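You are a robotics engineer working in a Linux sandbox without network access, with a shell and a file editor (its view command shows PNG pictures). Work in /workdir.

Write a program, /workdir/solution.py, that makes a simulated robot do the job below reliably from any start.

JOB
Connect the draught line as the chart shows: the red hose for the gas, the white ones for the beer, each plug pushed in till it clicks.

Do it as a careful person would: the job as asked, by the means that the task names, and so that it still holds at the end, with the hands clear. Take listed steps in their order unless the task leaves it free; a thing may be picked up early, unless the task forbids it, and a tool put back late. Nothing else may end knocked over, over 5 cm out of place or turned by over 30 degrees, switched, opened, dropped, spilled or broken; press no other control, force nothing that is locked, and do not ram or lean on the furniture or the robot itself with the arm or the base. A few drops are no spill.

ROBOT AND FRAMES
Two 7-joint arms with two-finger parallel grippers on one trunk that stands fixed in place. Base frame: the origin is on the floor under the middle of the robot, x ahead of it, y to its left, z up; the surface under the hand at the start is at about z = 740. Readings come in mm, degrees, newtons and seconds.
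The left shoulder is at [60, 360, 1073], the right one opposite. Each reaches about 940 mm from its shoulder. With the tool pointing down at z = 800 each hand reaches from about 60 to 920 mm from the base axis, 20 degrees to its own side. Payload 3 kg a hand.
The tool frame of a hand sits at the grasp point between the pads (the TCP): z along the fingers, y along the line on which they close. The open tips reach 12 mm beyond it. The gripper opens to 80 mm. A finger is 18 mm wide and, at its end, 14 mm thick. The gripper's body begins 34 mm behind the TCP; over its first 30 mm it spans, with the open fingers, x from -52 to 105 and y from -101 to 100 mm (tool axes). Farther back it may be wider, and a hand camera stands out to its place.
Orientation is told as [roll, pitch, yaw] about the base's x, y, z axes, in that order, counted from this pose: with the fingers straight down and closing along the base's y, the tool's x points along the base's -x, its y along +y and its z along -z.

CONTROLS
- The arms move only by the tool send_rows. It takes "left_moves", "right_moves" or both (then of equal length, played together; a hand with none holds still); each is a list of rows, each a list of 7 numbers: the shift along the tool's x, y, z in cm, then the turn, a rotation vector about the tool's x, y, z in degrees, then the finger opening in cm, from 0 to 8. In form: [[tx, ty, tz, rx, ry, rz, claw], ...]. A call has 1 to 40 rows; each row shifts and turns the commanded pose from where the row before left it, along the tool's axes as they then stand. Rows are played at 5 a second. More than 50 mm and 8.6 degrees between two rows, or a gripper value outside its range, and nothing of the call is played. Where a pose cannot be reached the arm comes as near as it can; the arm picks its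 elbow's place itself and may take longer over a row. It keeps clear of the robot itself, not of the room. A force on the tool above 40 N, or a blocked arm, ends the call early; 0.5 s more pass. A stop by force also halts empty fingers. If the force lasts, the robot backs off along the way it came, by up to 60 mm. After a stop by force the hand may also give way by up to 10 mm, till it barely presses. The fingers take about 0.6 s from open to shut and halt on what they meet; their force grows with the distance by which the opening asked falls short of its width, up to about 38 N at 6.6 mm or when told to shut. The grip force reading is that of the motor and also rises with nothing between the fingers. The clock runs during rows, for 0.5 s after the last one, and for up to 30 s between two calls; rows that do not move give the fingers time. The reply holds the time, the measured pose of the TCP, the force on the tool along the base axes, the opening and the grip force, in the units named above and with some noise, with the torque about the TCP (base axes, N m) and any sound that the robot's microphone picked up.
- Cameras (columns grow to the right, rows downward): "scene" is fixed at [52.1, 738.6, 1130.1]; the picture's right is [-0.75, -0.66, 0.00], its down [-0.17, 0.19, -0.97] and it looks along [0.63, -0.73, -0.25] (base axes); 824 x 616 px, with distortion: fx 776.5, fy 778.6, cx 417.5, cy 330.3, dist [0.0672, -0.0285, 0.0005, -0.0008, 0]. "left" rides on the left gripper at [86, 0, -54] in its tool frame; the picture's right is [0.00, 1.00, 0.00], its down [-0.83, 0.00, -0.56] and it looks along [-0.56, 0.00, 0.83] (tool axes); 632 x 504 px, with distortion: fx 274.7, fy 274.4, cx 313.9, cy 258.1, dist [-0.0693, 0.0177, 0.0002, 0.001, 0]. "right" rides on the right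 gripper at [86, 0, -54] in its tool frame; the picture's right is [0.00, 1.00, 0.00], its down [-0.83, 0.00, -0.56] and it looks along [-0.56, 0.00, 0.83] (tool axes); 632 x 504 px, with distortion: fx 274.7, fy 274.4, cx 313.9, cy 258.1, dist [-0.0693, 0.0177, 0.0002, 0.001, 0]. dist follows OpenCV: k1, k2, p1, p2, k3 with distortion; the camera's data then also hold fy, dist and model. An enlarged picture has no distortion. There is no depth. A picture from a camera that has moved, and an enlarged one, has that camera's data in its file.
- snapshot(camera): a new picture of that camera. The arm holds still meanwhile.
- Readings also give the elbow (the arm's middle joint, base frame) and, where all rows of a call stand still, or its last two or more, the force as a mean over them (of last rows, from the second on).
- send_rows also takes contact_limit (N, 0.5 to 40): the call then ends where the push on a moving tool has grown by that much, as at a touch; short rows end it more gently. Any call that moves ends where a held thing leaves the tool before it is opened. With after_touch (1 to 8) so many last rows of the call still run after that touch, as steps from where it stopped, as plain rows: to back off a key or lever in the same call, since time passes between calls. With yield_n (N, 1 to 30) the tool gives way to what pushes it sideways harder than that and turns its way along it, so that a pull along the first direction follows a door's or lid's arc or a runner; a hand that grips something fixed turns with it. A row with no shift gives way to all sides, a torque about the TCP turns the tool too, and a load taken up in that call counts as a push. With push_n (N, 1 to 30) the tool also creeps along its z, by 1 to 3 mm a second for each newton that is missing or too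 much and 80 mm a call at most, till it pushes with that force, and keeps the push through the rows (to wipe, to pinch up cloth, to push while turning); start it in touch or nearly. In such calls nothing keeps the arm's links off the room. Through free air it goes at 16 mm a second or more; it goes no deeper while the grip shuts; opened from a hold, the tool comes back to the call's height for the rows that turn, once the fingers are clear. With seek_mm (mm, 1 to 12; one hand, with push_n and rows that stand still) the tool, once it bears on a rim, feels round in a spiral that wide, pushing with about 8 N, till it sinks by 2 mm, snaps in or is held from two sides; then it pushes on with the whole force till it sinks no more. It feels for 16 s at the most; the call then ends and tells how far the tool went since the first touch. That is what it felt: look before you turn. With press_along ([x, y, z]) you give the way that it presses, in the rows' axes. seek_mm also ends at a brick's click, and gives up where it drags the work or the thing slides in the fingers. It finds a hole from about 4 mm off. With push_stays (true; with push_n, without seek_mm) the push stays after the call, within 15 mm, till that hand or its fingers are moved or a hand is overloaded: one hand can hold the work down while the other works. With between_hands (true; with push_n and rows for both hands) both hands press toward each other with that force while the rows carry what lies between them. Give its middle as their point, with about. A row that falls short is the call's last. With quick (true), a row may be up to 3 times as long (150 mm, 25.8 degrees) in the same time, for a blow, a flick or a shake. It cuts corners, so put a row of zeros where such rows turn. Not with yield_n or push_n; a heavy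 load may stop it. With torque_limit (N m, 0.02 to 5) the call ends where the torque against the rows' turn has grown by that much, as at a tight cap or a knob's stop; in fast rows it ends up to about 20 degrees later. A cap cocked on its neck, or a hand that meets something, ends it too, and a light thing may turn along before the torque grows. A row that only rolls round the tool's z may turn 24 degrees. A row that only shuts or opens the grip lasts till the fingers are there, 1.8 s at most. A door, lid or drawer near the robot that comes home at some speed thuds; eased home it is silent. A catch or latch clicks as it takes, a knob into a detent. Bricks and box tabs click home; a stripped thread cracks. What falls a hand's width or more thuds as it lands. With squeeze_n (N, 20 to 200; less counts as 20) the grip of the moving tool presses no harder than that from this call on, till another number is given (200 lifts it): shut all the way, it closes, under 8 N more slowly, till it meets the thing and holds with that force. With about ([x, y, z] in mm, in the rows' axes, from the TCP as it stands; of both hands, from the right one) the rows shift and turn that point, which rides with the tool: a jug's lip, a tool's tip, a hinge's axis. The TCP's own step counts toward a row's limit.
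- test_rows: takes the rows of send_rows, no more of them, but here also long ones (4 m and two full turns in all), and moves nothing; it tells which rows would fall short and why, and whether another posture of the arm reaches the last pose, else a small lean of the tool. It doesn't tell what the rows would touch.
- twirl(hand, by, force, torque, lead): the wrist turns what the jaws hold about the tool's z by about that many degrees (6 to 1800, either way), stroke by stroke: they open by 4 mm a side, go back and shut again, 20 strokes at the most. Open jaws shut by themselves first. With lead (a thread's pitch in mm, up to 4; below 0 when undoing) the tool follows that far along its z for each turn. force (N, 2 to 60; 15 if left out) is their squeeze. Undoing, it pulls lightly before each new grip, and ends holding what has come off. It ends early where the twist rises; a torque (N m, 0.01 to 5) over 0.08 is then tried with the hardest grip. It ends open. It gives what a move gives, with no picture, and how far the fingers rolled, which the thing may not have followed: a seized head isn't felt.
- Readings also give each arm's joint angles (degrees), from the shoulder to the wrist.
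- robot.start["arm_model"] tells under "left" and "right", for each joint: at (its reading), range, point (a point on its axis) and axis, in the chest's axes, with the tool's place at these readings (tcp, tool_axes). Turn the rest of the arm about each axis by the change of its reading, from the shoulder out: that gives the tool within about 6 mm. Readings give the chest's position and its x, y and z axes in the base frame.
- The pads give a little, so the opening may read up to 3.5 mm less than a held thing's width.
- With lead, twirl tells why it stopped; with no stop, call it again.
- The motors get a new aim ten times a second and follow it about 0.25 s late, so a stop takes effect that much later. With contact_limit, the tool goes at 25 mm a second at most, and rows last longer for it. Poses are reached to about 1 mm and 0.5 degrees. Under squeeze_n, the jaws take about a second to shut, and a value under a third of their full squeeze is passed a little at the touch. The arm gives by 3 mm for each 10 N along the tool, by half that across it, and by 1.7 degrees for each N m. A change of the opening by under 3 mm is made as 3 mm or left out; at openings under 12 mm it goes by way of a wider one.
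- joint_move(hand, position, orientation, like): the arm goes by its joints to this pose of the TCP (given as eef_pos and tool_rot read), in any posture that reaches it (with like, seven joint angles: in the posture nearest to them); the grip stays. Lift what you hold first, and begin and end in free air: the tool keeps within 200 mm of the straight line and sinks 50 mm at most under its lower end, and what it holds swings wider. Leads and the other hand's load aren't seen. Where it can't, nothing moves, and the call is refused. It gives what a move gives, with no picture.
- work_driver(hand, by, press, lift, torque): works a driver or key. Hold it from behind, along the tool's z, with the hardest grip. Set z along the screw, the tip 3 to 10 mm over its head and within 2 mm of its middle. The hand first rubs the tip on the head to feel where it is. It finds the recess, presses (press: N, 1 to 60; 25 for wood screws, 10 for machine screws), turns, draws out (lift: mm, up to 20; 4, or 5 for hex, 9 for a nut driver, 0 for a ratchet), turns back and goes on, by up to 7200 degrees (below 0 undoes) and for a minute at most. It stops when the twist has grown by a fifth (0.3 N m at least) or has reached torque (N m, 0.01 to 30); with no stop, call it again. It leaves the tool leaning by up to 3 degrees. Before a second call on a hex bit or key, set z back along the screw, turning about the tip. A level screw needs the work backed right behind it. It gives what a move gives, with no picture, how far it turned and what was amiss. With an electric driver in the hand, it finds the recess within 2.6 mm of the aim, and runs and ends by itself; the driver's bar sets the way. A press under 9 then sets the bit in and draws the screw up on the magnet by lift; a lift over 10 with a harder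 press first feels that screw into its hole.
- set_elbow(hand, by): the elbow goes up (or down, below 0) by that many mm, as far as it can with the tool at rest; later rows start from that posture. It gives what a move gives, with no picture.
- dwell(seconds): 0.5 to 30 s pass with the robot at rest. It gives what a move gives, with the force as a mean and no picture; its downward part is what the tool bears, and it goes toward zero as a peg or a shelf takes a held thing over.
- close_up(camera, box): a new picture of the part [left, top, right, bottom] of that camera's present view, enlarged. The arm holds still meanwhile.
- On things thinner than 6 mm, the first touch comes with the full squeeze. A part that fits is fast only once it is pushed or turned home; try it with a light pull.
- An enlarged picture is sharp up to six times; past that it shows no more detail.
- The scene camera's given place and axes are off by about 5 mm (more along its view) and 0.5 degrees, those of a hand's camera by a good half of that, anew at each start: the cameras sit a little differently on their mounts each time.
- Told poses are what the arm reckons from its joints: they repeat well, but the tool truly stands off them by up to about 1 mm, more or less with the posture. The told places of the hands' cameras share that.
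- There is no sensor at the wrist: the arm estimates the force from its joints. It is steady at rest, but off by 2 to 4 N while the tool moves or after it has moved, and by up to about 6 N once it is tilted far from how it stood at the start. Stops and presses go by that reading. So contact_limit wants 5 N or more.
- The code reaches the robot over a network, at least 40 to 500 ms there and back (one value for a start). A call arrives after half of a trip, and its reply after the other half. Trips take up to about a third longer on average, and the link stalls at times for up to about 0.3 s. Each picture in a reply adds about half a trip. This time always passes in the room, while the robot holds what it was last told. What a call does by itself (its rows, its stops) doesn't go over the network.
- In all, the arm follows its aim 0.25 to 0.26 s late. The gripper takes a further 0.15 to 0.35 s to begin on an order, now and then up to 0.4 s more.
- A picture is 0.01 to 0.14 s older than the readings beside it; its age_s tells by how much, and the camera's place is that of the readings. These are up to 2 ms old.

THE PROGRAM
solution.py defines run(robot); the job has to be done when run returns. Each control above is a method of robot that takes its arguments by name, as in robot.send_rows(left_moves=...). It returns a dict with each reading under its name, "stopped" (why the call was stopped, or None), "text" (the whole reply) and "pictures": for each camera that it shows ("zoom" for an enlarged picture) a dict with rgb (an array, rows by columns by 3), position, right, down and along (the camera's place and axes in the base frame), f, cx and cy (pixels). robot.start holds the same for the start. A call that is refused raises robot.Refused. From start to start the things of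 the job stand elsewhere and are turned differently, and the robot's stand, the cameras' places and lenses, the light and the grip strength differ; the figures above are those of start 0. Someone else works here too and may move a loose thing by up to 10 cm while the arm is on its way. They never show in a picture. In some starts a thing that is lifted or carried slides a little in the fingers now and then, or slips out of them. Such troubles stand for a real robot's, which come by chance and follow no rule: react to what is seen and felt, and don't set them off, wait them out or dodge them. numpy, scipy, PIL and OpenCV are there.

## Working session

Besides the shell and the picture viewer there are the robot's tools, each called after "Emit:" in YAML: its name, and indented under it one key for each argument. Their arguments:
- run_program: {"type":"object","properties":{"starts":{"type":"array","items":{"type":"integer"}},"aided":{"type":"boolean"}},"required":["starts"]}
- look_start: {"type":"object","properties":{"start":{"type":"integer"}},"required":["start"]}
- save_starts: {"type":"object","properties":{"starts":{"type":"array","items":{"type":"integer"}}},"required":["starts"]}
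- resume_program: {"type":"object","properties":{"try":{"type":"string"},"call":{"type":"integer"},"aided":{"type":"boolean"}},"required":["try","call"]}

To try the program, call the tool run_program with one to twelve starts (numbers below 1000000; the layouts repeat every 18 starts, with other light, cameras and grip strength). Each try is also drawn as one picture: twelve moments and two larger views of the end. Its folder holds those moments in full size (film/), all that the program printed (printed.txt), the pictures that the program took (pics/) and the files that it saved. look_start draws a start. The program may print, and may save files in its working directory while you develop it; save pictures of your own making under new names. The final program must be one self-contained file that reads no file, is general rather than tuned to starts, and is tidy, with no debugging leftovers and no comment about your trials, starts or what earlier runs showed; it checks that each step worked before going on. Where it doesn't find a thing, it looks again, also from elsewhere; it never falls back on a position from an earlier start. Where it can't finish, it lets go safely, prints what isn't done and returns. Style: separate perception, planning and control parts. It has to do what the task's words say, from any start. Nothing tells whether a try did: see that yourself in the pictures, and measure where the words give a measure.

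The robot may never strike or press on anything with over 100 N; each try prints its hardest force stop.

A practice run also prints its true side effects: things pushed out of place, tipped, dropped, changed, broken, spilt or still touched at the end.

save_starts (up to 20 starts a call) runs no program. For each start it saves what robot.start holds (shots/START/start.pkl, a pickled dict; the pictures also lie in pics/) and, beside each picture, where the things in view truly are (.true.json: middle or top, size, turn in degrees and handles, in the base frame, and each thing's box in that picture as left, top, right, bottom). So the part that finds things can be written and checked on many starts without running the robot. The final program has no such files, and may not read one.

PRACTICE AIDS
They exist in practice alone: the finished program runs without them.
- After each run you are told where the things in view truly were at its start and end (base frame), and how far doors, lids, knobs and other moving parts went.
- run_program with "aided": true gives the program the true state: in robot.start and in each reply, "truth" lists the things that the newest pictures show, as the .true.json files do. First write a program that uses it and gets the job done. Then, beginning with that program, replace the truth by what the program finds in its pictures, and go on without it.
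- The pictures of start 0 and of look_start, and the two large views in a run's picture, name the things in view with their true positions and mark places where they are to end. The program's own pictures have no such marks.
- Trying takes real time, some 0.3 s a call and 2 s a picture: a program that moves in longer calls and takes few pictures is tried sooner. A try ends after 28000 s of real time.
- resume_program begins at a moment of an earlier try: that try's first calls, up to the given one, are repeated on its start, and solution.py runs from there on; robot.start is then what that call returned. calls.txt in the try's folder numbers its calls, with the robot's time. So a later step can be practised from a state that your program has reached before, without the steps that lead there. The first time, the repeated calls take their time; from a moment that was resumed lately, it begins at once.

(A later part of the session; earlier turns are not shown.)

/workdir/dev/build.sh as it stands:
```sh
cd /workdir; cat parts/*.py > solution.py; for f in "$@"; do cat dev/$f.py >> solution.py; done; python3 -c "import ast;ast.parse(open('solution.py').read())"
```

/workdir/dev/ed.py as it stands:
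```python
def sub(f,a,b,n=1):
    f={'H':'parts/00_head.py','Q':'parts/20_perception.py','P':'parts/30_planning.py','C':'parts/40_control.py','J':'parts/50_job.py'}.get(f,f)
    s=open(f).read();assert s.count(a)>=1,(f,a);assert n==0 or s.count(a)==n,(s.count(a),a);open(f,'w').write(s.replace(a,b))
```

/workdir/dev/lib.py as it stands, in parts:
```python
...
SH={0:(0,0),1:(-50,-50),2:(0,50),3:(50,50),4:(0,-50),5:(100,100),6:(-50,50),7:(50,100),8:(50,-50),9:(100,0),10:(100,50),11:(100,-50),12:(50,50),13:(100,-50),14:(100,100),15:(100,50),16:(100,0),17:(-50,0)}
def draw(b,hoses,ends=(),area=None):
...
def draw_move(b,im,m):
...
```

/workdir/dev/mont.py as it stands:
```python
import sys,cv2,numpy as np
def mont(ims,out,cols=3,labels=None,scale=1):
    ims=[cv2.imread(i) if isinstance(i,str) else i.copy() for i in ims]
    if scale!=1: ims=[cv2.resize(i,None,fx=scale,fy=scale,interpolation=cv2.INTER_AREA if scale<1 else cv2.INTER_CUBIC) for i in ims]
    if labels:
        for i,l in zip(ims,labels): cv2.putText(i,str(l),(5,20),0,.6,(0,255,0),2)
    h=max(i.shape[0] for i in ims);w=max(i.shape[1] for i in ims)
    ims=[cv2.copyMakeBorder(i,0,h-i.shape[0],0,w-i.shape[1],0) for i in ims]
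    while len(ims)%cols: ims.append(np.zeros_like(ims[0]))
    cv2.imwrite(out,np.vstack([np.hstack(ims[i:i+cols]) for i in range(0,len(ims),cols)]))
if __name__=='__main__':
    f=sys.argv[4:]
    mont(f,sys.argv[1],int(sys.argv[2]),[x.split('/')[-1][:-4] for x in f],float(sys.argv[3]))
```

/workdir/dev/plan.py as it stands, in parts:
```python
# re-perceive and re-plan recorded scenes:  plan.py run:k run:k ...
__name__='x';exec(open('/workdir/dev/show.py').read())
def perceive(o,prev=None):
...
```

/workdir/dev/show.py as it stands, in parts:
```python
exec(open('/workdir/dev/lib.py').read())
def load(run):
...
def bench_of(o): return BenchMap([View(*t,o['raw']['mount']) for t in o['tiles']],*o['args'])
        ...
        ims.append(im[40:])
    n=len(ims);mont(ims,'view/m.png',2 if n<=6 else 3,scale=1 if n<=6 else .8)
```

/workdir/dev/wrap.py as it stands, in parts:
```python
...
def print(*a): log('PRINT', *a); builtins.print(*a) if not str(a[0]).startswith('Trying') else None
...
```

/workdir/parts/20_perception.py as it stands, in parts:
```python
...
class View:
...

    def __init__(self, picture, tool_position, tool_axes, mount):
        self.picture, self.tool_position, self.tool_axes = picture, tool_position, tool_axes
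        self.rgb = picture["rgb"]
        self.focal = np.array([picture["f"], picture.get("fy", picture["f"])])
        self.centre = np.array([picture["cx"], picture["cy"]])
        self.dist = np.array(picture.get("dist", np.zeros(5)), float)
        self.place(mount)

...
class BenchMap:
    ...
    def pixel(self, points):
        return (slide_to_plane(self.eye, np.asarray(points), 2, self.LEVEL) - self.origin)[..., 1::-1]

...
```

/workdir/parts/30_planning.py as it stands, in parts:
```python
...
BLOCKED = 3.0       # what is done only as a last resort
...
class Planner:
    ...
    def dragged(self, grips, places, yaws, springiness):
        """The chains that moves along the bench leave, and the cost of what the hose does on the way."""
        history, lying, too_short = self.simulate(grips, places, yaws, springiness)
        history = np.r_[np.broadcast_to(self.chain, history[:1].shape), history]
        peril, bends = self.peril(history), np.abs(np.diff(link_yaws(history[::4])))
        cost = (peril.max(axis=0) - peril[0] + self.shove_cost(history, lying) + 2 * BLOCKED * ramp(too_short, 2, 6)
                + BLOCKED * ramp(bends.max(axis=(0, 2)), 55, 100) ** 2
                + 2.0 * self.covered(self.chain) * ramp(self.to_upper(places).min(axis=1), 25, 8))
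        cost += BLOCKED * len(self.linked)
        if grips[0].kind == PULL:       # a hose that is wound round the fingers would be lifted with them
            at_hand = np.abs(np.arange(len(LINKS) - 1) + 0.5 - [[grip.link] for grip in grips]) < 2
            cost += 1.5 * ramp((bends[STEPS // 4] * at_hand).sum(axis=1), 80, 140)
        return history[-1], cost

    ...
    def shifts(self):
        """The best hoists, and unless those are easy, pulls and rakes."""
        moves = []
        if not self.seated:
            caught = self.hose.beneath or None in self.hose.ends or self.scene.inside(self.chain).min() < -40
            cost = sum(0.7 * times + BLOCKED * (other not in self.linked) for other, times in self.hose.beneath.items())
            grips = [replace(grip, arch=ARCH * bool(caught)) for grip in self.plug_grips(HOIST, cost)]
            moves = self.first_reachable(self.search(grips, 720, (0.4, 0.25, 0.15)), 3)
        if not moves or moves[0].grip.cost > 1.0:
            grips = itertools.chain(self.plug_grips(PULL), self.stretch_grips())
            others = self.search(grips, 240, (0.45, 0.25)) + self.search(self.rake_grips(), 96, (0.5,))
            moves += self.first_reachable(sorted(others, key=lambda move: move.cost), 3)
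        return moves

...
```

```bash
cd /workdir; export OMP_NUM_THREADS=1; grep -hE "^(PRINT Try|   FIT)" runs/028_*/log.txt | cut -c1-200; cat > dev/show3.py <<'E'
# montage over runs: show3.py run:k ...
__name__='x';exec(open('/workdir/dev/show.py').read())
ims=[]
for a in sys.argv[1:]:
  run,ks=a.split(':');st,O=load('runs/'+run)
  for k in range(int(ks.split('-')[0]),min(int(ks.split('-')[-1])+1,len(O))):
    o=O[k];b=bench_of(o);s=o['scene'];im=draw(b,s.hoses,[e for h in s.hoses for e in h.ends if e],s.area).copy()
    for u in b.pixel(s.strays).astype(int).tolist() if len(s.strays) else (): cv2.circle(im,u,2,(0,128,255),-1)
    if o['move']: im[:60]=0;draw_move(b,im,o['move']);im[60:90]=im[5:35]
    cv2.putText(im,'%s:%d %s %s'%(run[9:],k,'' if o.get('ok',True) else 'FAIL',''.join('%d<%d '%(i,s.hoses.index(u)) for i,h in enumerate(s.hoses) for u in h.beneath)),(400,84),0,.7,(0,255,255),2)
    ims.append(im[60:425,30:])
n=len(ims);mont(ims,'view/m.png',2 if n<=4 else 3,scale=1 if n<=4 else .66)
E
python3 dev/show3.py 028_start900010:0-1 028_start900064:0-1 028_start900100:0-1
```

```text
   FIT [577.7 -56.1 748.3] 130.9 pitch -0.0 from [578.1 -59.2 748.3] 129.5 q 0.98
   FIT [577.6 -56.4 748.5] 130.6 pitch 0.3 from [577.7 -56.1 748.3] 130.9 q 0.99
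   FIT [722.8 -51.8 748.3] 61.5 pitch 0.0 from [725.  -54.5 748.3] 62.0 q 1.00
   FIT [722.7 -52.3 749.3] 61.8 pitch 0.0 from [722.8 -51.8 748.3] 61.5 q 0.99
PRINT Trying anew: the fingers met something
   FIT [624.1 -17.5 748.3] 129.0 pitch 0.1 from [626.9 -19.  748.3] 129.5 q 0.99
   FIT [624.4 -17.5 748.6] 128.9 pitch -0.6 from [624.1 -17.5 748.3] 129.0 q 0.99
   FIT [722.2 -52.5 748.3] 61.5 pitch -0.1 from [724.4 -56.7 748.3] 62.0 q 1.00
   FIT [721.9 -53.4 750. ] 61.7 pitch -0.1 from [722.2 -52.5 748.3] 61.5 q 0.99
PRINT Trying anew: the fingers met something
   FIT [577.3 -56.8 748.3] 130.8 pitch -0.4 from [581.  -58.6 748.3] 129.5 q 0.99
   FIT [577.4 -56.8 748.3] 130.8 pitch -1.3 from [577.3 -56.8 748.3] 130.8 q 0.98
```

View /workdir/view/m.png

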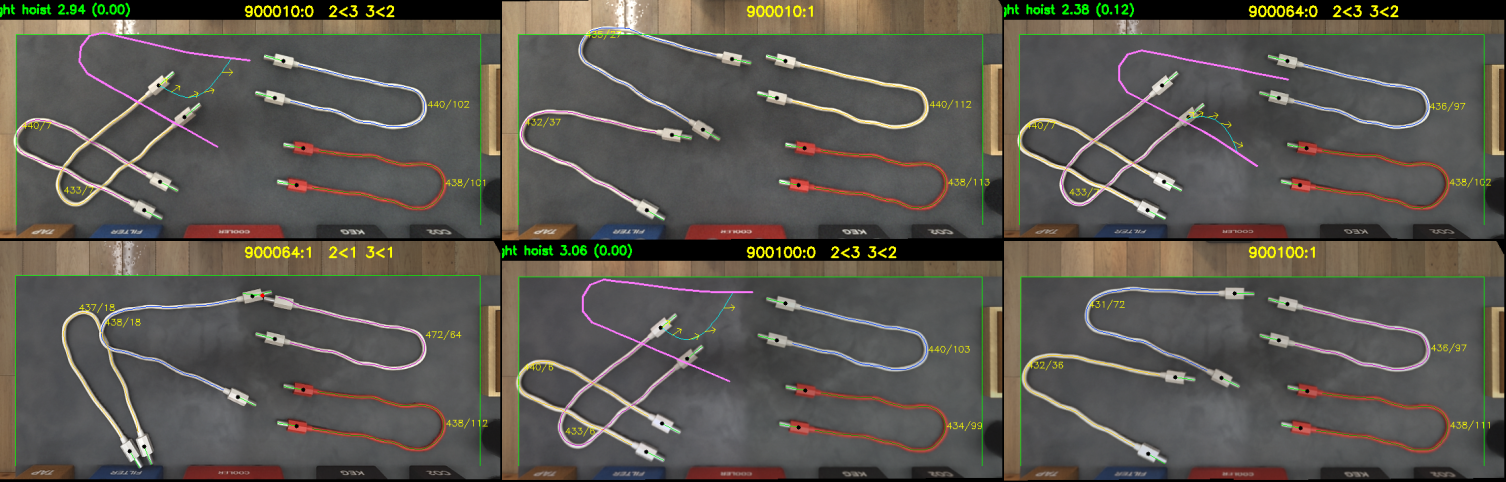

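```bash
cd /workdir; export OMP_NUM_THREADS=1; cp -r parts old/parts_v5; python3 - <<'E'
exec(open('/workdir/dev/ed.py').read())
sub('P',"cost += BLOCKED * len(self.linked)","cost += 3 * BLOCKED * len(self.linked)")
sub('P',"cost = sum(0.7 * times + BLOCKED * (other not in self.linked) for other, times in self.hose.beneath.items())",
 "cost = sum(0.3 * times if other in self.linked else BLOCKED + 0.7 * times\n                       for other, times in self.hose.beneath.items())")
E
python3 dev/plan.py 027_start64:0 027_start64:3 028_start900010:0 028_start900046:0; grep -E "^(MOVE|PRINT)" runs/027_start60/log.txt | cut -c1-130
```

```text
027_start64:0 beneath [[], [3, 3, 3], [], [1]] strays 0 ('hoist', 0, 0.0, 25.0, np.float64(10.4)) 1s
027_start64:3 beneath [[], [0, 0], [3, 3, 3], [2]] strays 0 ('hoist', 2, 0.0, 25.0, np.float64(12.8)) 9s
028_start900010:0 beneath [[], [], [3], [2, 2, 2]] strays 0 ('hoist', 0, 0.0, 25.0, np.float64(10.4)) 1s
028_start900046:0 beneath [[], [2], [1, 1, 1], []] strays 0 ('hoist', 0, 0.0, 25.0, np.float64(10.3)) 1s
MOVE rake white right None link None [590.3 -28.4   0. ] cost 11.73 0.44 [552.1 -28.4   0. ]
MOVE hoist white left None link 0 [512.3 -15.7 -47. ] cost 10.30 0.00 [ 520.6  -11.3 -140.2]
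PRINT Trying anew: the hose has caught on something or slipped
MOVE hoist white right None link 0 [506.   -5.3 127.5] cost 11.43 0.00 [532.5 -17.9  36.5]
MOVE insert white right COOLER OUT link 0 [525.7 -27.7  35.5] cost 10.01 0.00 [556.2  23.3   0. ]
MOVE insert white right TAP IN link 21 [ 585.9 -130.1  -17. ] cost 2.70 0.00 [ 563.2 -219.5    0. ]
MOVE pull white left None link 3 [529.8 298.6 -64.2] cost 12.67 0.41 [492.4 318.3 -33.3]
MOVE pull white left None link 5 [ 411.3 -145.6  -96.4] cost 13.11 0.43 [ 361.2  -44.8 -120.6]
MOVE pull white left None link 14 [ 396.6 -119.6 -126.3] cost 12.78 0.30 [ 404.1 -102.8 -101.6]
MOVE insert white right FILTER OUT link 0 [459.6  40.7  67.5] cost 10.68 0.00 [ 563.4 -123.8    0. ]
MOVE insert white right COOLER IN link 21 [426.3  52.2  86. ] cost 3.01 0.00 [556.2  87.4   0. ]
MOVE hoist white left None link 0 [537.6 261.  -64. ] cost 12.34 0.12 [545.3 -59.9 -12.2]
MOVE pull red left None link 5 [508.5 201.9 -61.9] cost 9.62 0.30 [455.1 276.4 -28.4]
MOVE insert red left CO2 OUT link 0 [562.4 236.9 -21. ] cost 7.36 0.00 [563.4 345.9   0. ]
PRINT Trying anew: the hose has caught on something or slipped
MOVE insert red left CO2 OUT link 0 [565.4 231.  -21. ] cost 8.93 0.90 [563.4 345.9   0. ]
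MOVE insert red left KEG GAS link 21 [508.8 165.1 -56. ] cost 0.13 0.00 [563.4 248.8   0. ]
MOVE hoist white left None link 0 [546.9 -56.4 -18.5] cost 9.75 0.12 [535.2 138.9 -45.8]
MOVE insert white left FILTER IN link 21 [450.4  74.2 -57.5] cost 8.78 0.00 [563.4 -75.8   0. ]
PRINT Trying anew: the plug is not where it was
MOVE hoist white left None link 21 [453.   56.2 -75. ] cost 11.85 0.00 [424.4  69.9 -69.2]
MOVE hoist white left None link 0 [497.6 146.5 -43. ] cost 14.90 0.00 [562.4 294.9   8.7]
MOVE insert white left FILTER IN link 21 [563.2 184.1 -20.5] cost 11.71 0.00 [563.4 -75.8   0. ]
MOVE pull white left None link 19 [451.1 209.4 -92.8] cost 1.06 0.30 [ 490.7   91.8 -129.8]
MOVE insert white left KEG BEER link 21 [530.3 115.4  33.5] cost 0.70 0.00 [563.4 201.    0. ]
PRINT All four lines are connected.
```

View /workdir/view/m.png

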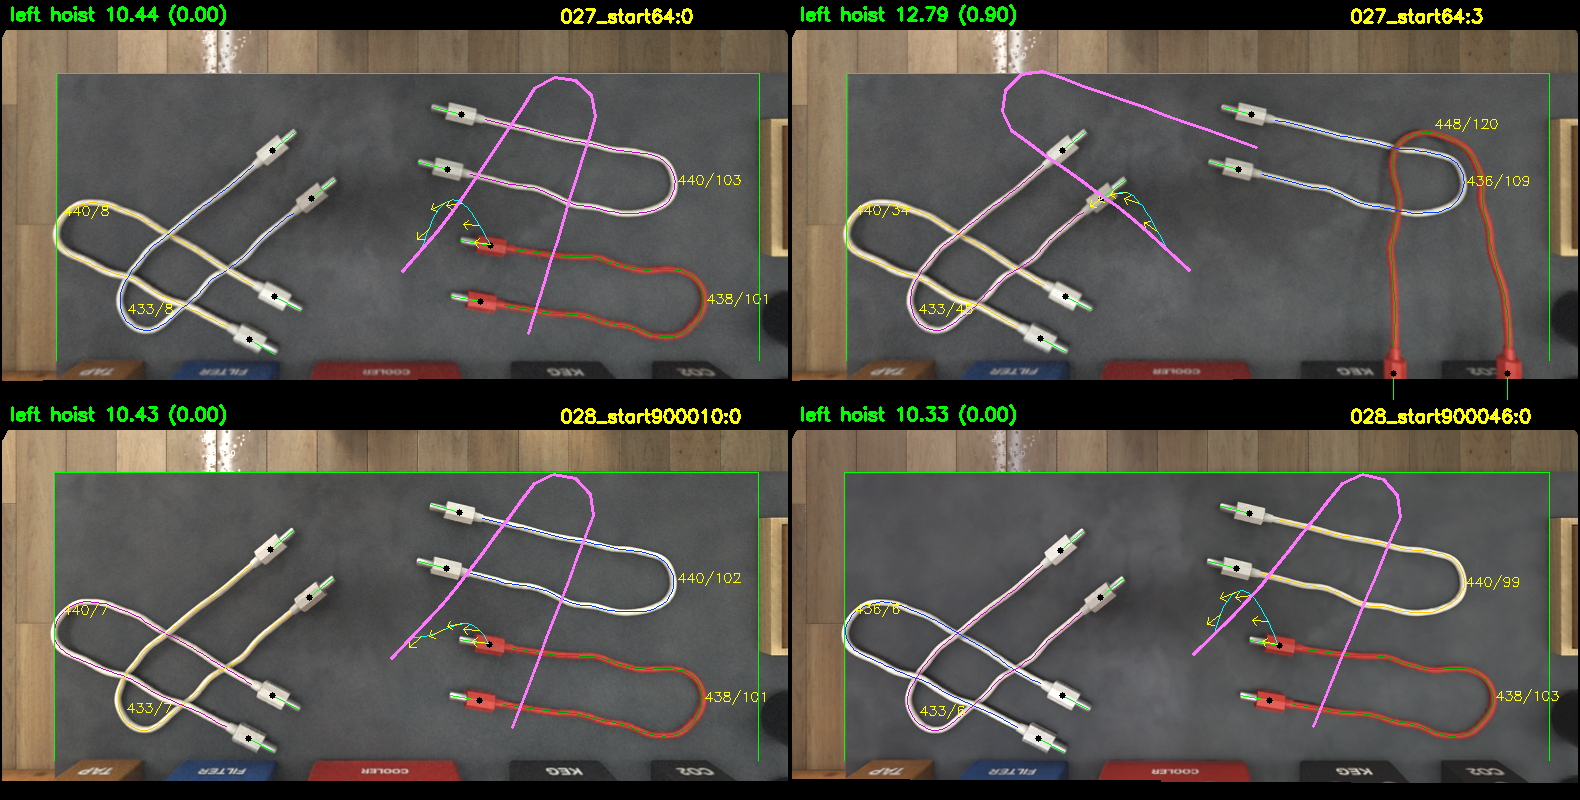

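```bash
cd /workdir; sh dev/build.sh wrap
```

```text
(no output)
```

Emit:
run_program:
  starts: [82,88,74,75,77,83,86,87,73,76,81,85]

```text
start 82: the program ran to its end; ended at 1257 s after 468 calls; force stops 0; side effects: none; picture: runs/029_start82/film.png
truly, at the start (base frame, mm): red hose middle [722.0, 279.0, 744.0]; hose plug middle [672.0, 154.0, 748.0], turned -6.0 degrees; hose plug middle [728.0, 145.0, 748.0], turned -6.0 degrees; white hose middle [600.0, 247.0, 744.0]; hose plug middle [542.0, 125.0, 748.0], turned -10.0 degrees; hose plug middle [596.0, 112.0, 748.0], turned -9.0 degrees; white hose middle [685.0, -181.0, 747.0]; hose plug middle [724.0, -52.0, 749.0], turned -40.0 degrees; hose plug middle [766.0, -77.0, 749.0], turned -53.0 degrees; white hose middle [684.0, -136.0, 746.0]; hose plug middle [576.0, -55.0, 749.0], turned -49.0 degrees; hose plug middle [623.0, -16.0, 748.0], turned 49.0 degrees; notched divider middle [615.0, 445.0, 780.0], turned 0.0 degrees; stubby bottle middle [747.0, 457.0, 824.0], turned -15.0 degrees; thumb nut middle [562.0, 530.0, 747.0], turned -90.0 degrees; locking peg middle [617.0, 546.0, 749.0], turned -90.0 degrees
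truly, at the end (base frame, mm): red hose middle [651.0, 300.0, 770.0]; hose plug middle [779.0, 249.0, 792.0], turned -92.0 degrees; hose plug middle [779.0, 350.0, 792.0], turned -90.0 degrees; white hose middle [668.0, 63.0, 772.0]; hose plug middle [779.0, -76.0, 792.0], turned -95.0 degrees; hose plug middle [778.0, 200.0, 791.0], turned 133.0 degrees; white hose middle [664.0, -99.0, 776.0]; hose plug middle [779.0, -220.0, 792.0], turned 154.0 degrees; hose plug middle [779.0, 23.0, 792.0], turned 159.0 degrees; white hose middle [660.0, -18.0, 768.0]; hose plug middle [779.0, 87.0, 792.0], turned -83.0 degrees; hose plug middle [779.0, -124.0, 792.0], turned -87.0 degrees; thumb nut middle [562.0, 530.0, 747.0], turned -90.0 degrees; notched divider middle [615.0, 445.0, 780.0], turned 0.0 degrees
All four lines are connected.
hIIhpIIpppIpIpppppIp!I cpu 144

start 88: the program ran to its end; ended at 891 s after 372 calls; force stops 0; side effects: none; picture: runs/029_start88/film.png
truly, at the start (base frame, mm): red hose middle [754.0, 225.0, 744.0]; hose plug middle [701.0, 113.0, 748.0], turned -24.0 degrees; hose plug middle [750.0, 87.0, 748.0], turned -17.0 degrees; white hose middle [607.0, 156.0, 744.0]; hose plug middle [565.0, 28.0, 748.0], turned -3.0 degrees; hose plug middle [621.0, 22.0, 748.0], turned -2.0 degrees; white hose middle [744.0, -126.0, 744.0]; hose plug middle [690.0, -6.0, 748.0], turned 23.0 degrees; hose plug middle [743.0, 10.0, 748.0], turned 24.0 degrees; white hose middle [565.0, -197.0, 744.0]; hose plug middle [577.0, -64.0, 748.0], turned -13.0 degrees; hose plug middle [631.0, -81.0, 748.0], turned -14.0 degrees; notched divider middle [615.0, 395.0, 780.0], turned 0.0 degrees; stubby bottle middle [747.0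, 407.0, 824.0], turned -15.0 degrees; thumb nut middle [562.0, 480.0, 747.0], turned -90.0 degrees; locking peg middle [617.0, 496.0, 749.0], turned -90.0 degrees
truly, at the end (base frame, mm): red hose middle [655.0, 228.0, 769.0]; hose plug middle [779.0, 199.0, 792.0], turned -96.0 degrees; hose plug middle [779.0, 300.0, 792.0], turned -89.0 degrees; white hose middle [667.0, 13.0, 785.0]; hose plug middle [779.0, -126.0, 792.0], turned -67.0 degrees; hose plug middle [779.0, 151.0, 792.0], turned -135.0 degrees; white hose middle [664.0, -146.0, 770.0]; hose plug middle [779.0, -27.0, 792.0], turned -81.0 degrees; hose plug middle [779.0, -270.0, 792.0], turned 40.0 degrees; white hose middle [664.0, -84.0, 773.0]; hose plug middle [778.0, 37.0, 792.0], turned 84.0 degrees; thumb nut middle [562.0, 480.0, 747.0], turned -90.0 degrees; thumb nut middle [562.0, 535.0, 747.0], turned -90.0 degrees; notched divider middle [615.0, 395.0, 780.0], turned 0.0 degrees
All four lines are connected.
rhIIpIpIrhIIII!pI cpu 100

start 74: the program ran to its end; ended at 833 s after 356 calls; force stops 0; side effects: none; picture: runs/029_start74/film.png
truly, at the start (base frame, mm): red hose middle [576.0, 358.0, 744.0]; hose plug middle [570.0, 230.0, 748.0], turned 23.0 degrees; hose plug middle [622.0, 250.0, 748.0], turned 20.0 degrees; white hose middle [442.0, 266.0, 744.0]; hose plug middle [447.0, 132.0, 748.0], turned 18.0 degrees; hose plug middle [501.0, 145.0, 748.0], turned 18.0 degrees; white hose middle [513.0, -42.0, 744.0]; hose plug middle [562.0, 84.0, 748.0], turned -28.0 degrees; hose plug middle [610.0, 51.0, 748.0], turned -28.0 degrees; white hose middle [471.0, -85.0, 746.0]; hose plug middle [439.0, 44.0, 748.0], turned 1.0 degrees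; hose plug middle [500.0, 47.0, 749.0], turned -23.0 degrees; stubby bottle middle [647.0, 457.0, 824.0], turned -15.0 degrees; notched divider middle [515.0, 445.0, 780.0], turned 0.0 degrees; stubby bottle middle [647.0, 543.0, 824.0], turned -40.0 degrees; stubby bottle middle [733.0, 457.0, 824.0], turned -65.0 degrees
truly, at the end (base frame, mm): red hose middle [561.0, 319.0, 774.0]; hose plug middle [679.0, 249.0, 792.0], turned -86.0 degrees; hose plug middle [679.0, 350.0, 792.0], turned -90.0 degrees; white hose middle [560.0, -18.0, 769.0]; hose plug middle [679.0, -124.0, 792.0], turned -81.0 degrees; hose plug middle [679.0, 87.0, 792.0], turned -116.0 degrees; white hose middle [565.0, -98.0, 768.0]; hose plug middle [679.0, 23.0, 792.0], turned -84.0 degrees; hose plug middle [679.0, -220.0, 792.0], turned -63.0 degrees; white hose middle [570.0, 63.0, 774.0]; hose plug middle [679.0, 201.0, 792.0], turned -44.0 degrees; hose plug middle [679.0, -76.0, 792.0], turned 88.0 degrees; notched divider middle [515.0, 445.0, 780.0], turned 0.0 degrees; thumb nut middle [462.0, 530.0, 747.0], turned -90.0 degrees; thumb nut middle [462.0, 585.0, 747.0], turned -90.0 degrees; locking peg middle [517.0, 546.0, 749.0], turned -90.0 degrees
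All four lines are connected.
hIIpphhIIIIphII cpu 121

start 75: the program ran to its end; ended at 750 s after 338 calls; force stops 2, the hardest at 40 N; side effects: none; picture: runs/029_start75/film.png
truly, at the start (base frame, mm): red hose middle [577.0, 343.0, 744.0]; hose plug middle [609.0, 213.0, 748.0], turned 30.0 degrees; hose plug middle [659.0, 236.0, 748.0], turned 32.0 degrees; white hose middle [609.0, 254.0, 752.0]; hose plug middle [521.0, 153.0, 748.0], turned -17.0 degrees; hose plug middle [572.0, 128.0, 748.0], turned -30.0 degrees; white hose middle [697.0, -199.0, 744.0]; hose plug middle [662.0, -70.0, 748.0], turned 7.0 degrees; hose plug middle [717.0, -67.0, 748.0], turned 7.0 degrees; white hose middle [561.0, -106.0, 744.0]; hose plug middle [493.0, 10.0, 748.0], turned 22.0 degrees; hose plug middle [547.0, 27.0, 748.0], turned 22.0 degrees; notched divider middle [565.0, 445.0, 780.0], turned 0.0 degrees; stubby bottle middle [697.0, 457.0, 824.0], turned -15.0 degrees; thumb nut middle [512.0, 530.0, 747.0], turned -90.0 degrees; locking peg middle [567.0, 546.0, 749.0], turned -90.0 degrees
truly, at the end (base frame, mm): red hose middle [601.0, 302.0, 771.0]; hose plug middle [729.0, 249.0, 792.0], turned -91.0 degrees; hose plug middle [729.0, 350.0, 792.0], turned -89.0 degrees; white hose middle [617.0, 65.0, 778.0]; hose plug middle [729.0, -76.0, 792.0], turned -89.0 degrees; hose plug middle [729.0, 201.0, 792.0], turned 172.0 degrees; white hose middle [615.0, -97.0, 769.0]; hose plug middle [729.0, 23.0, 792.0], turned -41.0 degrees; hose plug middle [729.0, -220.0, 792.0], turned -92.0 degrees; white hose middle [610.0, -18.0, 769.0]; hose plug middle [729.0, 87.0, 792.0], turned -93.0 degrees; hose plug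 middle [729.0, -124.0, 792.0], turned -109.0 degrees; notched divider middle [565.0, 445.0, 780.0], turned 0.0 degrees; thumb nut middle [512.0, 530.0, 747.0], turned -90.0 degrees; thumb nut middle [512.0, 585.0, 747.0], turned -90.0 degrees; locking peg middle [567.0, 546.0, 749.0], turned -90.0 degrees
All four lines are connected.
hhIIrhIIhpIIII cpu 81

start 77: the program ran to its end; ended at 667 s after 289 calls; force stops 1, the hardest at 40 N; side effects: none; picture: runs/029_start77/film.png
truly, at the start (base frame, mm): red hose middle [718.0, 320.0, 744.0]; hose plug middle [655.0, 202.0, 748.0], turned -13.0 degrees; hose plug middle [708.0, 186.0, 748.0], turned -13.0 degrees; white hose middle [557.0, 283.0, 744.0]; hose plug middle [547.0, 149.0, 748.0], turned 11.0 degrees; hose plug middle [603.0, 156.0, 748.0], turned 12.0 degrees; white hose middle [670.0, -151.0, 746.0]; hose plug middle [693.0, -15.0, 749.0], turned -169.0 degrees; hose plug middle [765.0, -53.0, 748.0], turned 137.0 degrees; white hose middle [634.0, -71.0, 744.0]; hose plug middle [564.0, 47.0, 748.0], turned 22.0 degrees; hose plug middle [633.0, 64.0, 748.0], turned 18.0 degrees; notched divider middle [615.0, 495.0, 780.0], turned 0.0 degrees; thumb nut middle [562.0, 580.0, 747.0], turned -90.0 degrees; locking peg middle [617.0, 596.0, 749.0], turned -90.0 degrees; stubby bottle middle [747.0, 507.0, 824.0], turned -15.0 degrees
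truly, at the end (base frame, mm): red hose middle [651.0, 351.0, 770.0]; hose plug middle [779.0, 299.0, 792.0], turned -91.0 degrees; hose plug middle [779.0, 400.0, 792.0], turned -90.0 degrees; white hose middle [669.0, 113.0, 775.0]; hose plug middle [779.0, -26.0, 792.0], turned 35.0 degrees; hose plug middle [779.0, 251.0, 792.0], turned -131.0 degrees; white hose middle [666.0, -55.0, 769.0]; hose plug middle [779.0, 72.0, 792.0], turned -29.0 degrees; hose plug middle [779.0, -170.0, 792.0], turned 38.0 degrees; white hose middle [660.0, 31.0, 770.0]; hose plug middle [779.0, 137.0, 792.0], turned 145.0 degrees; hose plug middle [779.0, -74.0, 792.0], turned -76.0 degrees; notched divider middle [615.0, 495.0, 780.0], turned 0.0 degrees; thumb nut middle [562.0, 580.0, 747.0], turned -90.0 degrees
All four lines are connected.
hIIppIIIIII cpu 88

start 83: the program ran to its end; ended at 1110 s after 424 calls; force stops 1, the hardest at 41 N; side effects: none; picture: runs/029_start83/film.png
truly, at the start (base frame, mm): red hose middle [664.0, 126.0, 751.0]; hose plug middle [654.0, -8.0, 748.0], turned 14.0 degrees; hose plug middle [709.0, 0.0, 748.0], turned 21.0 degrees; white hose middle [680.0, 252.0, 744.0]; hose plug middle [575.0, 169.0, 748.0], turned -36.0 degrees; hose plug middle [617.0, 133.0, 748.0], turned -28.0 degrees; white hose middle [684.0, -228.0, 744.0]; hose plug middle [660.0, -99.0, 748.0], turned 3.0 degrees; hose plug middle [707.0, -94.0, 748.0], turned 6.0 degrees; white hose middle [583.0, -285.0, 745.0]; hose plug middle [549.0, -166.0, 751.0], turned -62.0 degrees; hose plug middle [581.0, -153.0, 748.0], turned 168.0 degrees; notched divider middle [615.0, 345.0, 780.0], turned 0.0 degrees; stubby bottle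 middle [751.0, 366.0, 824.0], turned -17.0 degrees; thumb nut middle [562.0, 430.0, 747.0], turned -90.0 degrees; locking peg middle [617.0, 446.0, 749.0], turned -90.0 degrees
truly, at the end (base frame, mm): red hose middle [651.0, 200.0, 773.0]; hose plug middle [779.0, 149.0, 792.0], turned -90.0 degrees; hose plug middle [779.0, 250.0, 792.0], turned -90.0 degrees; white hose middle [659.0, -118.0, 769.0]; hose plug middle [779.0, -224.0, 792.0], turned 113.0 degrees; hose plug middle [779.0, -13.0, 792.0], turned 95.0 degrees; white hose middle [665.0, -198.0, 768.0]; hose plug middle [779.0, -77.0, 792.0], turned 4.0 degrees; hose plug middle [779.0, -320.0, 792.0], turned 58.0 degrees; white hose middle [669.0, -37.0, 777.0]; hose plug middle [779.0, -176.0, 792.0], turned 124.0 degrees; hose plug middle [779.0, 101.0, 792.0], turned 90.0 degrees; thumb nut middle [562.0, 485.0, 747.0], turned -90.0 degrees; thumb nut middle [562.0, 430.0, 747.0], turned -90.0 degrees
All four lines are connected.
hIIppphIIpIIhppII!I cpu 122

start 86: the program ran to its end; ended at 1319 s after 501 calls; force stops 0; side effects: none; picture: runs/029_start86/film.png
truly, at the start (base frame, mm): red hose middle [696.0, 418.0, 744.0]; hose plug middle [688.0, 302.0, 748.0], turned 15.0 degrees; hose plug middle [743.0, 306.0, 748.0], turned 5.0 degrees; white hose middle [638.0, 315.0, 748.0]; hose plug middle [563.0, 206.0, 748.0], turned -24.0 degrees; hose plug middle [613.0, 181.0, 748.0], turned -7.0 degrees; white hose middle [706.0, 23.0, 748.0]; hose plug middle [660.0, 148.0, 748.0], turned 27.0 degrees; hose plug middle [715.0, 156.0, 748.0], turned 127.0 degrees; white hose middle [643.0, -144.0, 744.0]; hose plug middle [636.0, -10.0, 748.0],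 turned -5.0 degrees; hose plug middle [691.0, -19.0, 748.0], turned 12.0 degrees; notched divider middle [615.0, 495.0, 780.0], turned 0.0 degrees; stubby bottle middle [747.0, 507.0, 824.0], turned -15.0 degrees; thumb nut middle [562.0, 580.0, 747.0], turned -90.0 degrees; stubby bottle middle [833.0, 507.0, 824.0], turned -65.0 degrees
truly, at the end (base frame, mm): red hose middle [664.0, 341.0, 770.0]; hose plug middle [779.0, 299.0, 792.0], turned -91.0 degrees; hose plug middle [779.0, 400.0, 792.0], turned -90.0 degrees; white hose middle [668.0, 111.0, 776.0]; hose plug middle [778.0, -26.0, 792.0], turned 73.0 degrees; hose plug middle [779.0, 251.0, 792.0], turned 89.0 degrees; white hose middle [659.0, 33.0, 770.0]; hose plug middle [779.0, 137.0, 792.0], turned -88.0 degrees; hose plug middle [779.0, -74.0, 792.0], turned -82.0 degrees; white hose middle [665.0, -48.0, 768.0]; hose plug middle [779.0, 73.0, 792.0], turned -11.0 degrees; hose plug middle [779.0, -170.0, 792.0], turned -43.0 degrees; notched divider middle [615.0, 495.0, 780.0], turned 0.0 degrees; thumb nut middle [562.0, 580.0, 747.0], turned -90.0 degrees
All four lines are connected.
hrhhIIhhhhIIhhh!pppIIhII cpu 178

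start 87: the program ran to its end; ended at 1077 s after 473 calls; force stops 1, the hardest at 42 N; side effects: none; picture: runs/029_start87/film.png
truly, at the start (base frame, mm): red hose middle [647.0, 281.0, 744.0]; hose plug middle [660.0, 148.0, 748.0], turned 20.0 degrees; hose plug middle [713.0, 164.0, 748.0], turned 21.0 degrees; white hose middle [596.0, 352.0, 747.0]; hose plug middle [553.0, 231.0, 748.0], turned 171.0 degrees; hose plug middle [609.0, 225.0, 748.0], turned -14.0 degrees; white hose middle [729.0, -200.0, 744.0]; hose plug middle [702.0, -66.0, 748.0], turned 8.0 degrees; hose plug middle [763.0, -72.0, 748.0], turned 3.0 degrees; white hose middle [615.0, -176.0, 744.0]; hose plug middle [564.0, -52.0, 748.0], turned 14.0 degrees; hose plug middle [620.0, -42.0, 748.0], turned 14.0 degrees; notched divider middle [615.0, 445.0, 780.0], turned 0.0 degrees; thumb nut middle [562.0, 530.0, 747.0], turned -90.0 degrees; stubby bottle middle [747.0, 457.0, 824.0], turned -15.0 degrees; locking peg middle [617.0, 546.0, 749.0], turned -90.0 degrees
truly, at the end (base frame, mm): red hose middle [651.0, 301.0, 770.0]; hose plug middle [779.0, 249.0, 792.0], turned -94.0 degrees; hose plug middle [779.0, 350.0, 792.0], turned -90.0 degrees; white hose middle [669.0, 63.0, 777.0]; hose plug middle [779.0, -76.0, 792.0], turned -85.0 degrees; hose plug middle [779.0, 201.0, 792.0], turned -135.0 degrees; white hose middle [665.0, -97.0, 768.0]; hose plug middle [779.0, 23.0, 792.0], turned -52.0 degrees; hose plug middle [779.0, -220.0, 792.0], turned 82.0 degrees; white hose middle [660.0, -18.0, 769.0]; hose plug middle [779.0, 87.0, 792.0], turned -81.0 degrees; hose plug middle [779.0, -124.0, 792.0], turned -58.0 degrees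; thumb nut middle [562.0, 530.0, 747.0], turned -90.0 degrees; notched divider middle [615.0, 445.0, 780.0], turned 0.0 degrees
All four lines are connected.
hpIIhhrIIppI!III!hIpppI cpu 112

start 73: the program ran to its end; ended at 600 s after 280 calls; force stops 0; side effects: none; picture: runs/029_start73/film.png
truly, at the start (base frame, mm): red hose middle [579.0, 228.0, 744.0]; hose plug middle [540.0, 99.0, 748.0], turned -2.0 degrees; hose plug middle [596.0, 94.0, 748.0], turned -1.0 degrees; white hose middle [449.0, 239.0, 744.0]; hose plug middle [424.0, 115.0, 748.0], turned -8.0 degrees; hose plug middle [480.0, 107.0, 748.0], turned -6.0 degrees; white hose middle [588.0, -121.0, 744.0]; hose plug middle [514.0, -18.0, 748.0], turned 40.0 degrees; hose plug middle [560.0, 14.0, 748.0], turned 43.0 degrees; white hose middle [382.0, -263.0, 744.0]; hose plug middle [429.0, -137.0, 748.0], turned -30.0 degrees; hose plug middle [476.0, -167.0, 748.0], turned -29.0 degrees; stubby bottle middle [597.0, 357.0, 824.0], turned -15.0 degrees; notched divider middle [465.0, 345.0, 780.0], turned 0.0 degrees; stubby bottle middle [683.0, 357.0, 824.0], turned -65.0 degrees; stubby bottle middle [597.0, 443.0, 824.0], turned -40.0 degrees
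truly, at the end (base frame, mm): red hose middle [501.0, 202.0, 771.0]; hose plug middle [629.0, 149.0, 792.0], turned -90.0 degrees; hose plug middle [629.0, 250.0, 792.0], turned -90.0 degrees; white hose middle [518.0, -42.0, 774.0]; hose plug middle [629.0, -176.0, 792.0], turned -96.0 degrees; hose plug middle [629.0, 101.0, 792.0], turned 92.0 degrees; white hose middle [514.0, -190.0, 773.0]; hose plug middle [629.0, -77.0, 792.0], turned -89.0 degrees; hose plug middle [629.0, -320.0, 792.0], turned 87.0 degrees; white hose middle [510.0, -118.0, 768.0]; hose plug middle [629.0, -13.0, 792.0], turned -99.0 degrees; hose plug middle [629.0, -224.0, 792.0], turned 62.0 degrees; thumb nut middle [412.0, 485.0, 747.0], turned -90.0 degrees; thumb nut middle [412.0, 430.0, 747.0], turned -90.0 degrees; notched divider middle [465.0, 345.0, 780.0], turned 0.0 degrees; locking peg middle [467.0, 446.0, 749.0], turned -90.0 degrees
All four lines are connected.
hIIIIIIrpII cpu 58

start 76: the program ran to its end; ended at 953 s after 380 calls; force stops 1, the hardest at 41 N; side effects: none; picture: runs/029_start76/film.png
truly, at the start (base frame, mm): red hose middle [580.0, 205.0, 744.0]; hose plug middle [598.0, 72.0, 748.0], turned 23.0 degrees; hose plug middle [651.0, 91.0, 748.0], turned 23.0 degrees; white hose middle [484.0, 150.0, 744.0]; hose plug middle [457.0, 18.0, 748.0], turned 4.0 degrees; hose plug middle [513.0, 18.0, 748.0], turned 4.0 degrees; white hose middle [655.0, -266.0, 744.0]; hose plug middle [603.0, -156.0, 748.0], turned 36.0 degrees; hose plug middle [652.0, -128.0, 748.0], turned 38.0 degrees; white hose middle [506.0, -193.0, 744.0]; hose plug middle [447.0, -72.0, 748.0], turned 18.0 degrees; hose plug middle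 [501.0, -59.0, 748.0], turned 18.0 degrees; stubby bottle middle [647.0, 357.0, 824.0], turned -15.0 degrees; notched divider middle [515.0, 345.0, 780.0], turned 0.0 degrees; stubby bottle middle [733.0, 357.0, 824.0], turned -65.0 degrees; stubby bottle middle [647.0, 443.0, 824.0], turned -40.0 degrees
truly, at the end (base frame, mm): red hose middle [551.0, 200.0, 770.0]; hose plug middle [679.0, 149.0, 792.0], turned -91.0 degrees; hose plug middle [679.0, 250.0, 792.0], turned -89.0 degrees; white hose middle [569.0, -37.0, 775.0]; hose plug middle [679.0, -176.0, 792.0], turned -76.0 degrees; hose plug middle [679.0, 101.0, 792.0], turned -101.0 degrees; white hose middle [565.0, -187.0, 772.0]; hose plug middle [679.0, -77.0, 792.0], turned -77.0 degrees; hose plug middle [679.0, -320.0, 792.0], turned 27.0 degrees; white hose middle [561.0, -112.0, 770.0]; hose plug middle [679.0, -13.0, 792.0], turned -49.0 degrees; hose plug middle [679.0, -224.0, 792.0], turned 35.0 degrees; thumb nut middle [462.0, 485.0, 747.0], turned -90.0 degrees; thumb nut middle [462.0, 430.0, 747.0], turned -90.0 degrees; notched divider middle [515.0, 345.0, 780.0], turned 0.0 degrees; locking peg middle [517.0, 446.0, 749.0], turned -90.0 degrees
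All four lines are connected.
rhIIIpppppIphIIII cpu 112

start 81: the program ran to its end; ended at 682 s after 327 calls; force stops 0; side effects: none; picture: runs/029_start81/film.png
truly, at the start (base frame, mm): red hose middle [713.0, 257.0, 744.0]; hose plug middle [669.0, 131.0, 748.0], turned -4.0 degrees; hose plug middle [725.0, 124.0, 748.0], turned -4.0 degrees; white hose middle [549.0, 247.0, 744.0]; hose plug middle [563.0, 113.0, 748.0], turned 22.0 degrees; hose plug middle [616.0, 131.0, 748.0], turned 22.0 degrees; white hose middle [760.0, -205.0, 744.0]; hose plug middle [718.0, -98.0, 748.0], turned 41.0 degrees; hose plug middle [763.0, -66.0, 748.0], turned 39.0 degrees; white hose middle [566.0, -158.0, 744.0]; hose plug middle [556.0, -24.0, 748.0], turned -4.0 degrees; hose plug middle [611.0, -32.0, 748.0], turned -4.0 degrees; notched divider middle [615.0, 395.0, 780.0], turned 0.0 degrees; stubby bottle middle [747.0, 407.0, 824.0], turned -15.0 degrees; thumb nut middle [562.0, 480.0, 747.0], turned -90.0 degrees; locking peg middle [617.0, 496.0, 749.0], turned -90.0 degrees
truly, at the end (base frame, mm): red hose middle [651.0, 250.0, 770.0]; hose plug middle [779.0, 199.0, 792.0], turned -92.0 degrees; hose plug middle [779.0, 300.0, 792.0], turned -90.0 degrees; white hose middle [669.0, 13.0, 773.0]; hose plug middle [779.0, -126.0, 792.0], turned -110.0 degrees; hose plug middle [779.0, 151.0, 792.0], turned 89.0 degrees; white hose middle [669.0, -131.0, 769.0]; hose plug middle [779.0, -27.0, 792.0], turned 89.0 degrees; hose plug middle [779.0, -270.0, 792.0], turned 96.0 degrees; white hose middle [660.0, -68.0, 768.0]; hose plug middle [779.0, 37.0, 792.0], turned -76.0 degrees; hose plug middle [779.0, -174.0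, 792.0], turned -68.0 degrees; thumb nut middle [562.0, 480.0, 747.0], turned -90.0 degrees; thumb nut middle [562.0, 535.0, 747.0], turned -90.0 degrees; notched divider middle [615.0, 395.0, 780.0], turned 0.0 degrees
All four lines are connected.
hIIrhIIpIIpIrI cpu 69

start 85: the program ran to its end; ended at 792 s after 360 calls; force stops 0; side effects: none; picture: runs/029_start85/film.png
truly, at the start (base frame, mm): red hose middle [653.0, 100.0, 744.0]; hose plug middle [678.0, -33.0, 748.0], turned 25.0 degrees; hose plug middle [730.0, -10.0, 748.0], turned 27.0 degrees; white hose middle [554.0, 217.0, 744.0]; hose plug middle [561.0, 81.0, 748.0], turned 20.0 degrees; hose plug middle [597.0, 95.0, 748.0], turned -12.0 degrees; white hose middle [727.0, -294.0, 744.0]; hose plug middle [704.0, -161.0, 748.0], turned 1.0 degrees; hose plug middle [760.0, -164.0, 748.0], turned 1.0 degrees; white hose middle [555.0, -276.0, 744.0]; hose plug middle [556.0, -142.0, 748.0], turned -8.0 degrees; hose plug middle [610.0, -154.0, 748.0], turned -9.0 degrees; notched divider middle [615.0, 345.0, 780.0], turned 0.0 degrees; stubby bottle middle [747.0, 357.0, 824.0], turned -15.0 degrees; stubby bottle middle [747.0, 443.0, 824.0], turned -40.0 degrees; thumb nut middle [562.0, 430.0, 747.0], turned -90.0 degrees
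truly, at the end (base frame, mm): red hose middle [651.0, 200.0, 770.0]; hose plug middle [780.0, 149.0, 792.0], turned -90.0 degrees; hose plug middle [779.0, 250.0, 792.0], turned -89.0 degrees; white hose middle [669.0, -37.0, 773.0]; hose plug middle [779.0, -175.0, 792.0], turned 178.0 degrees; hose plug middle [779.0, 101.0, 792.0], turned 88.0 degrees; white hose middle [665.0, -198.0, 768.0]; hose plug middle [779.0, -77.0, 792.0], turned -127.0 degrees; hose plug middle [779.0, -320.0, 792.0], turned -84.0 degrees; white hose middle [660.0, -118.0, 768.0]; hose plug middle [779.0, -13.0, 791.0], turned -66.0 degrees; hose plug middle [779.0, -224.0, 792.0], turned -101.0 degrees
All four lines are connected.
hIpIrhIIpIIpp!pII cpu 89
```

View /workdir/runs/029_start86/film.png

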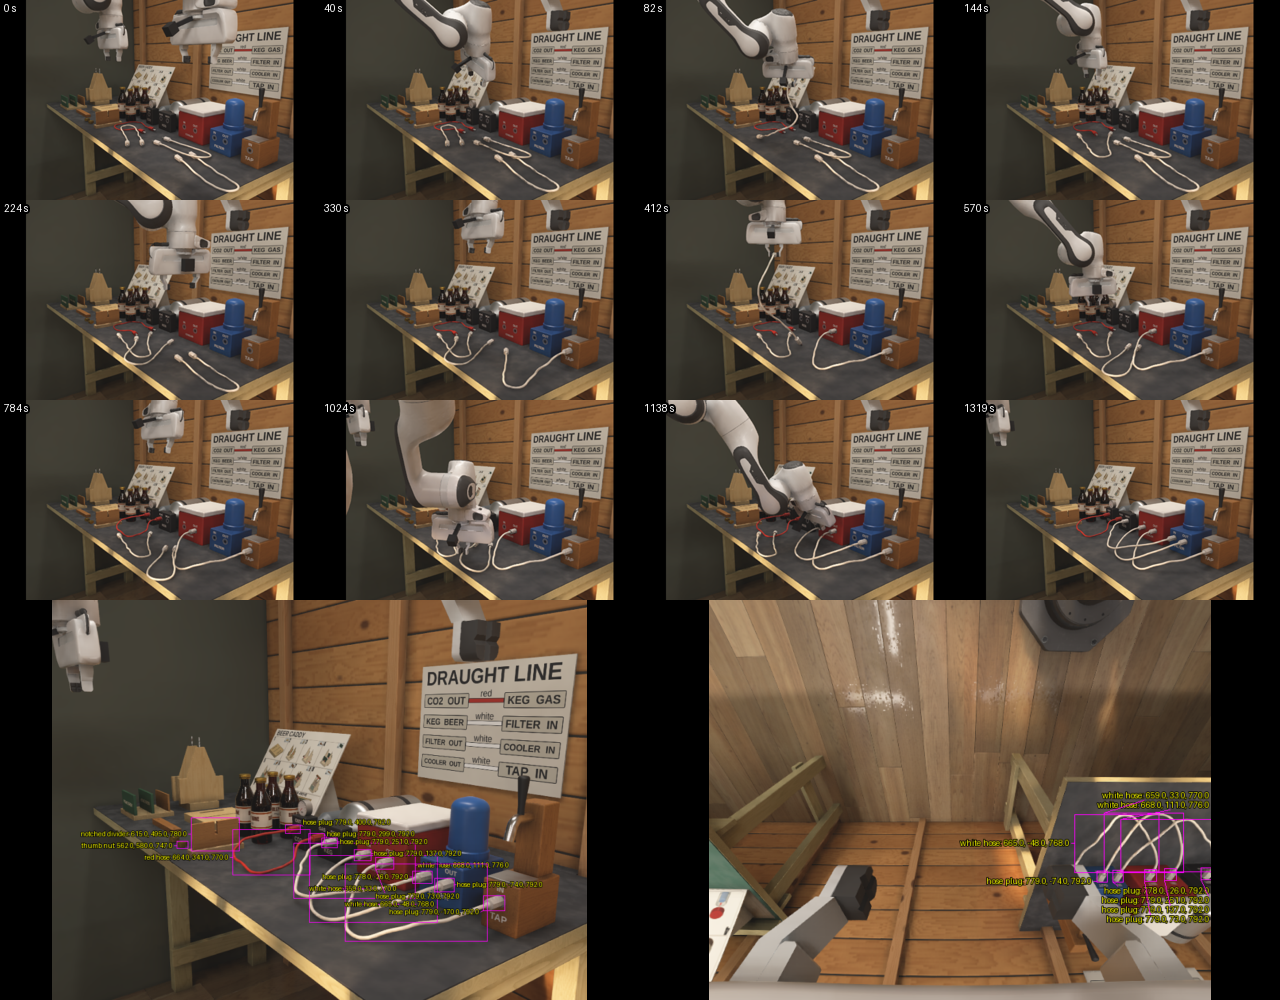

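```bash
cd /workdir; ls shots | tr '\n' ' '; ls runs/029_start86/pics | head -30 | tr '\n' ' '; du -sh runs; df -h . | tail -1; grep -h "PRINT Try" runs/029_*/log.txt | sort | uniq -c
```

```text
0 1 10 11 12 13 14 15 16 17 2 3 4 5 6 7 8 9 000_left.json 000_left.png 000_right.json 000_right.png 000_scene.json 000_scene.png 003_right.json 003_right.png 006_right.json 006_right.png 008_right.json 008_right.png 010_right.json 010_right.png 013_right.json 013_right.png 015_right.json 015_right.png 017_right.json 017_right.png 023_left.json 023_left.png 025_left.json 025_left.png 027_left.json 027_left.png 030_left.json 030_left.png 032_left.json 032_left.png 5.5G	runs
/dev/vda        252G  7.1G   75G   9% /
      5 PRINT Trying anew: the hose has caught on something or slipped
      2 PRINT Trying anew: the plug does not click
```

```bash
cd /workdir; export OMP_NUM_THREADS=1; cat > /tmp/z.py <<'E'
exec(open('/workdir/dev/lib.py').read())
R={}
for d in sorted(glob.glob('runs/02[0179]_start*')): R[int(d.split('start')[1])%18]=d
print(sorted(R))
rows=[]
for L in sorted(R):
    d=R[L];dx,dy=SH[L];P=sorted(glob.glob(d+'/pics/*.png'))
    parts=[]
    for side,k,ys in (('left',2,(330,90)),('right',3,(90,-310))):
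        f=[p for p in P if p.endswith(side+'.png') and not p.split('/')[-1].startswith('000')][k if side=='left' else 3 ]
        j=json.load(open(f[:-3]+'json'));im=cv2.imread(f)
        Y_,Z_=np.meshgrid(np.arange(ys[0],ys[1],-.85),np.arange(835,745,-.85))
        Q=np.stack([np.full_like(Y_,690+dx),Y_+dy,Z_],-1)-j['position']
        A=np.array([j['right'],j['down'],j['along']]);q=Q@A.T
        uv=cv2.projectPoints(q.reshape(-1,3),np.zeros(3),np.zeros(3),np.array([[j['f'],0,j['cx']],[0,j.get('fy',j['f']),j['cy']],[0,0,1.]]),np.array(j['dist'],float))[0].reshape(q.shape[:2]+(2,)).astype(np.float32)
        parts.append(cv2.remap(im,uv[...,0],uv[...,1],cv2.INTER_CUBIC))
    r=np.hstack(parts).copy();cv2.putText(r,str(L),(2,16),0,.6,(0,255,255),2);rows.append(r)
rows+= [rows[0]*0]*(len(rows)%2)
cv2.imwrite('view/m.png',np.hstack([np.vstack(rows[::2]),np.vstack(rows[1::2])]))
E
python3 /tmp/z.py
```

```text
[0, 1, 2, 3, 4, 5, 6, 7, 8, 9, 10, 11, 12, 13, 14, 15, 16, 17]
```

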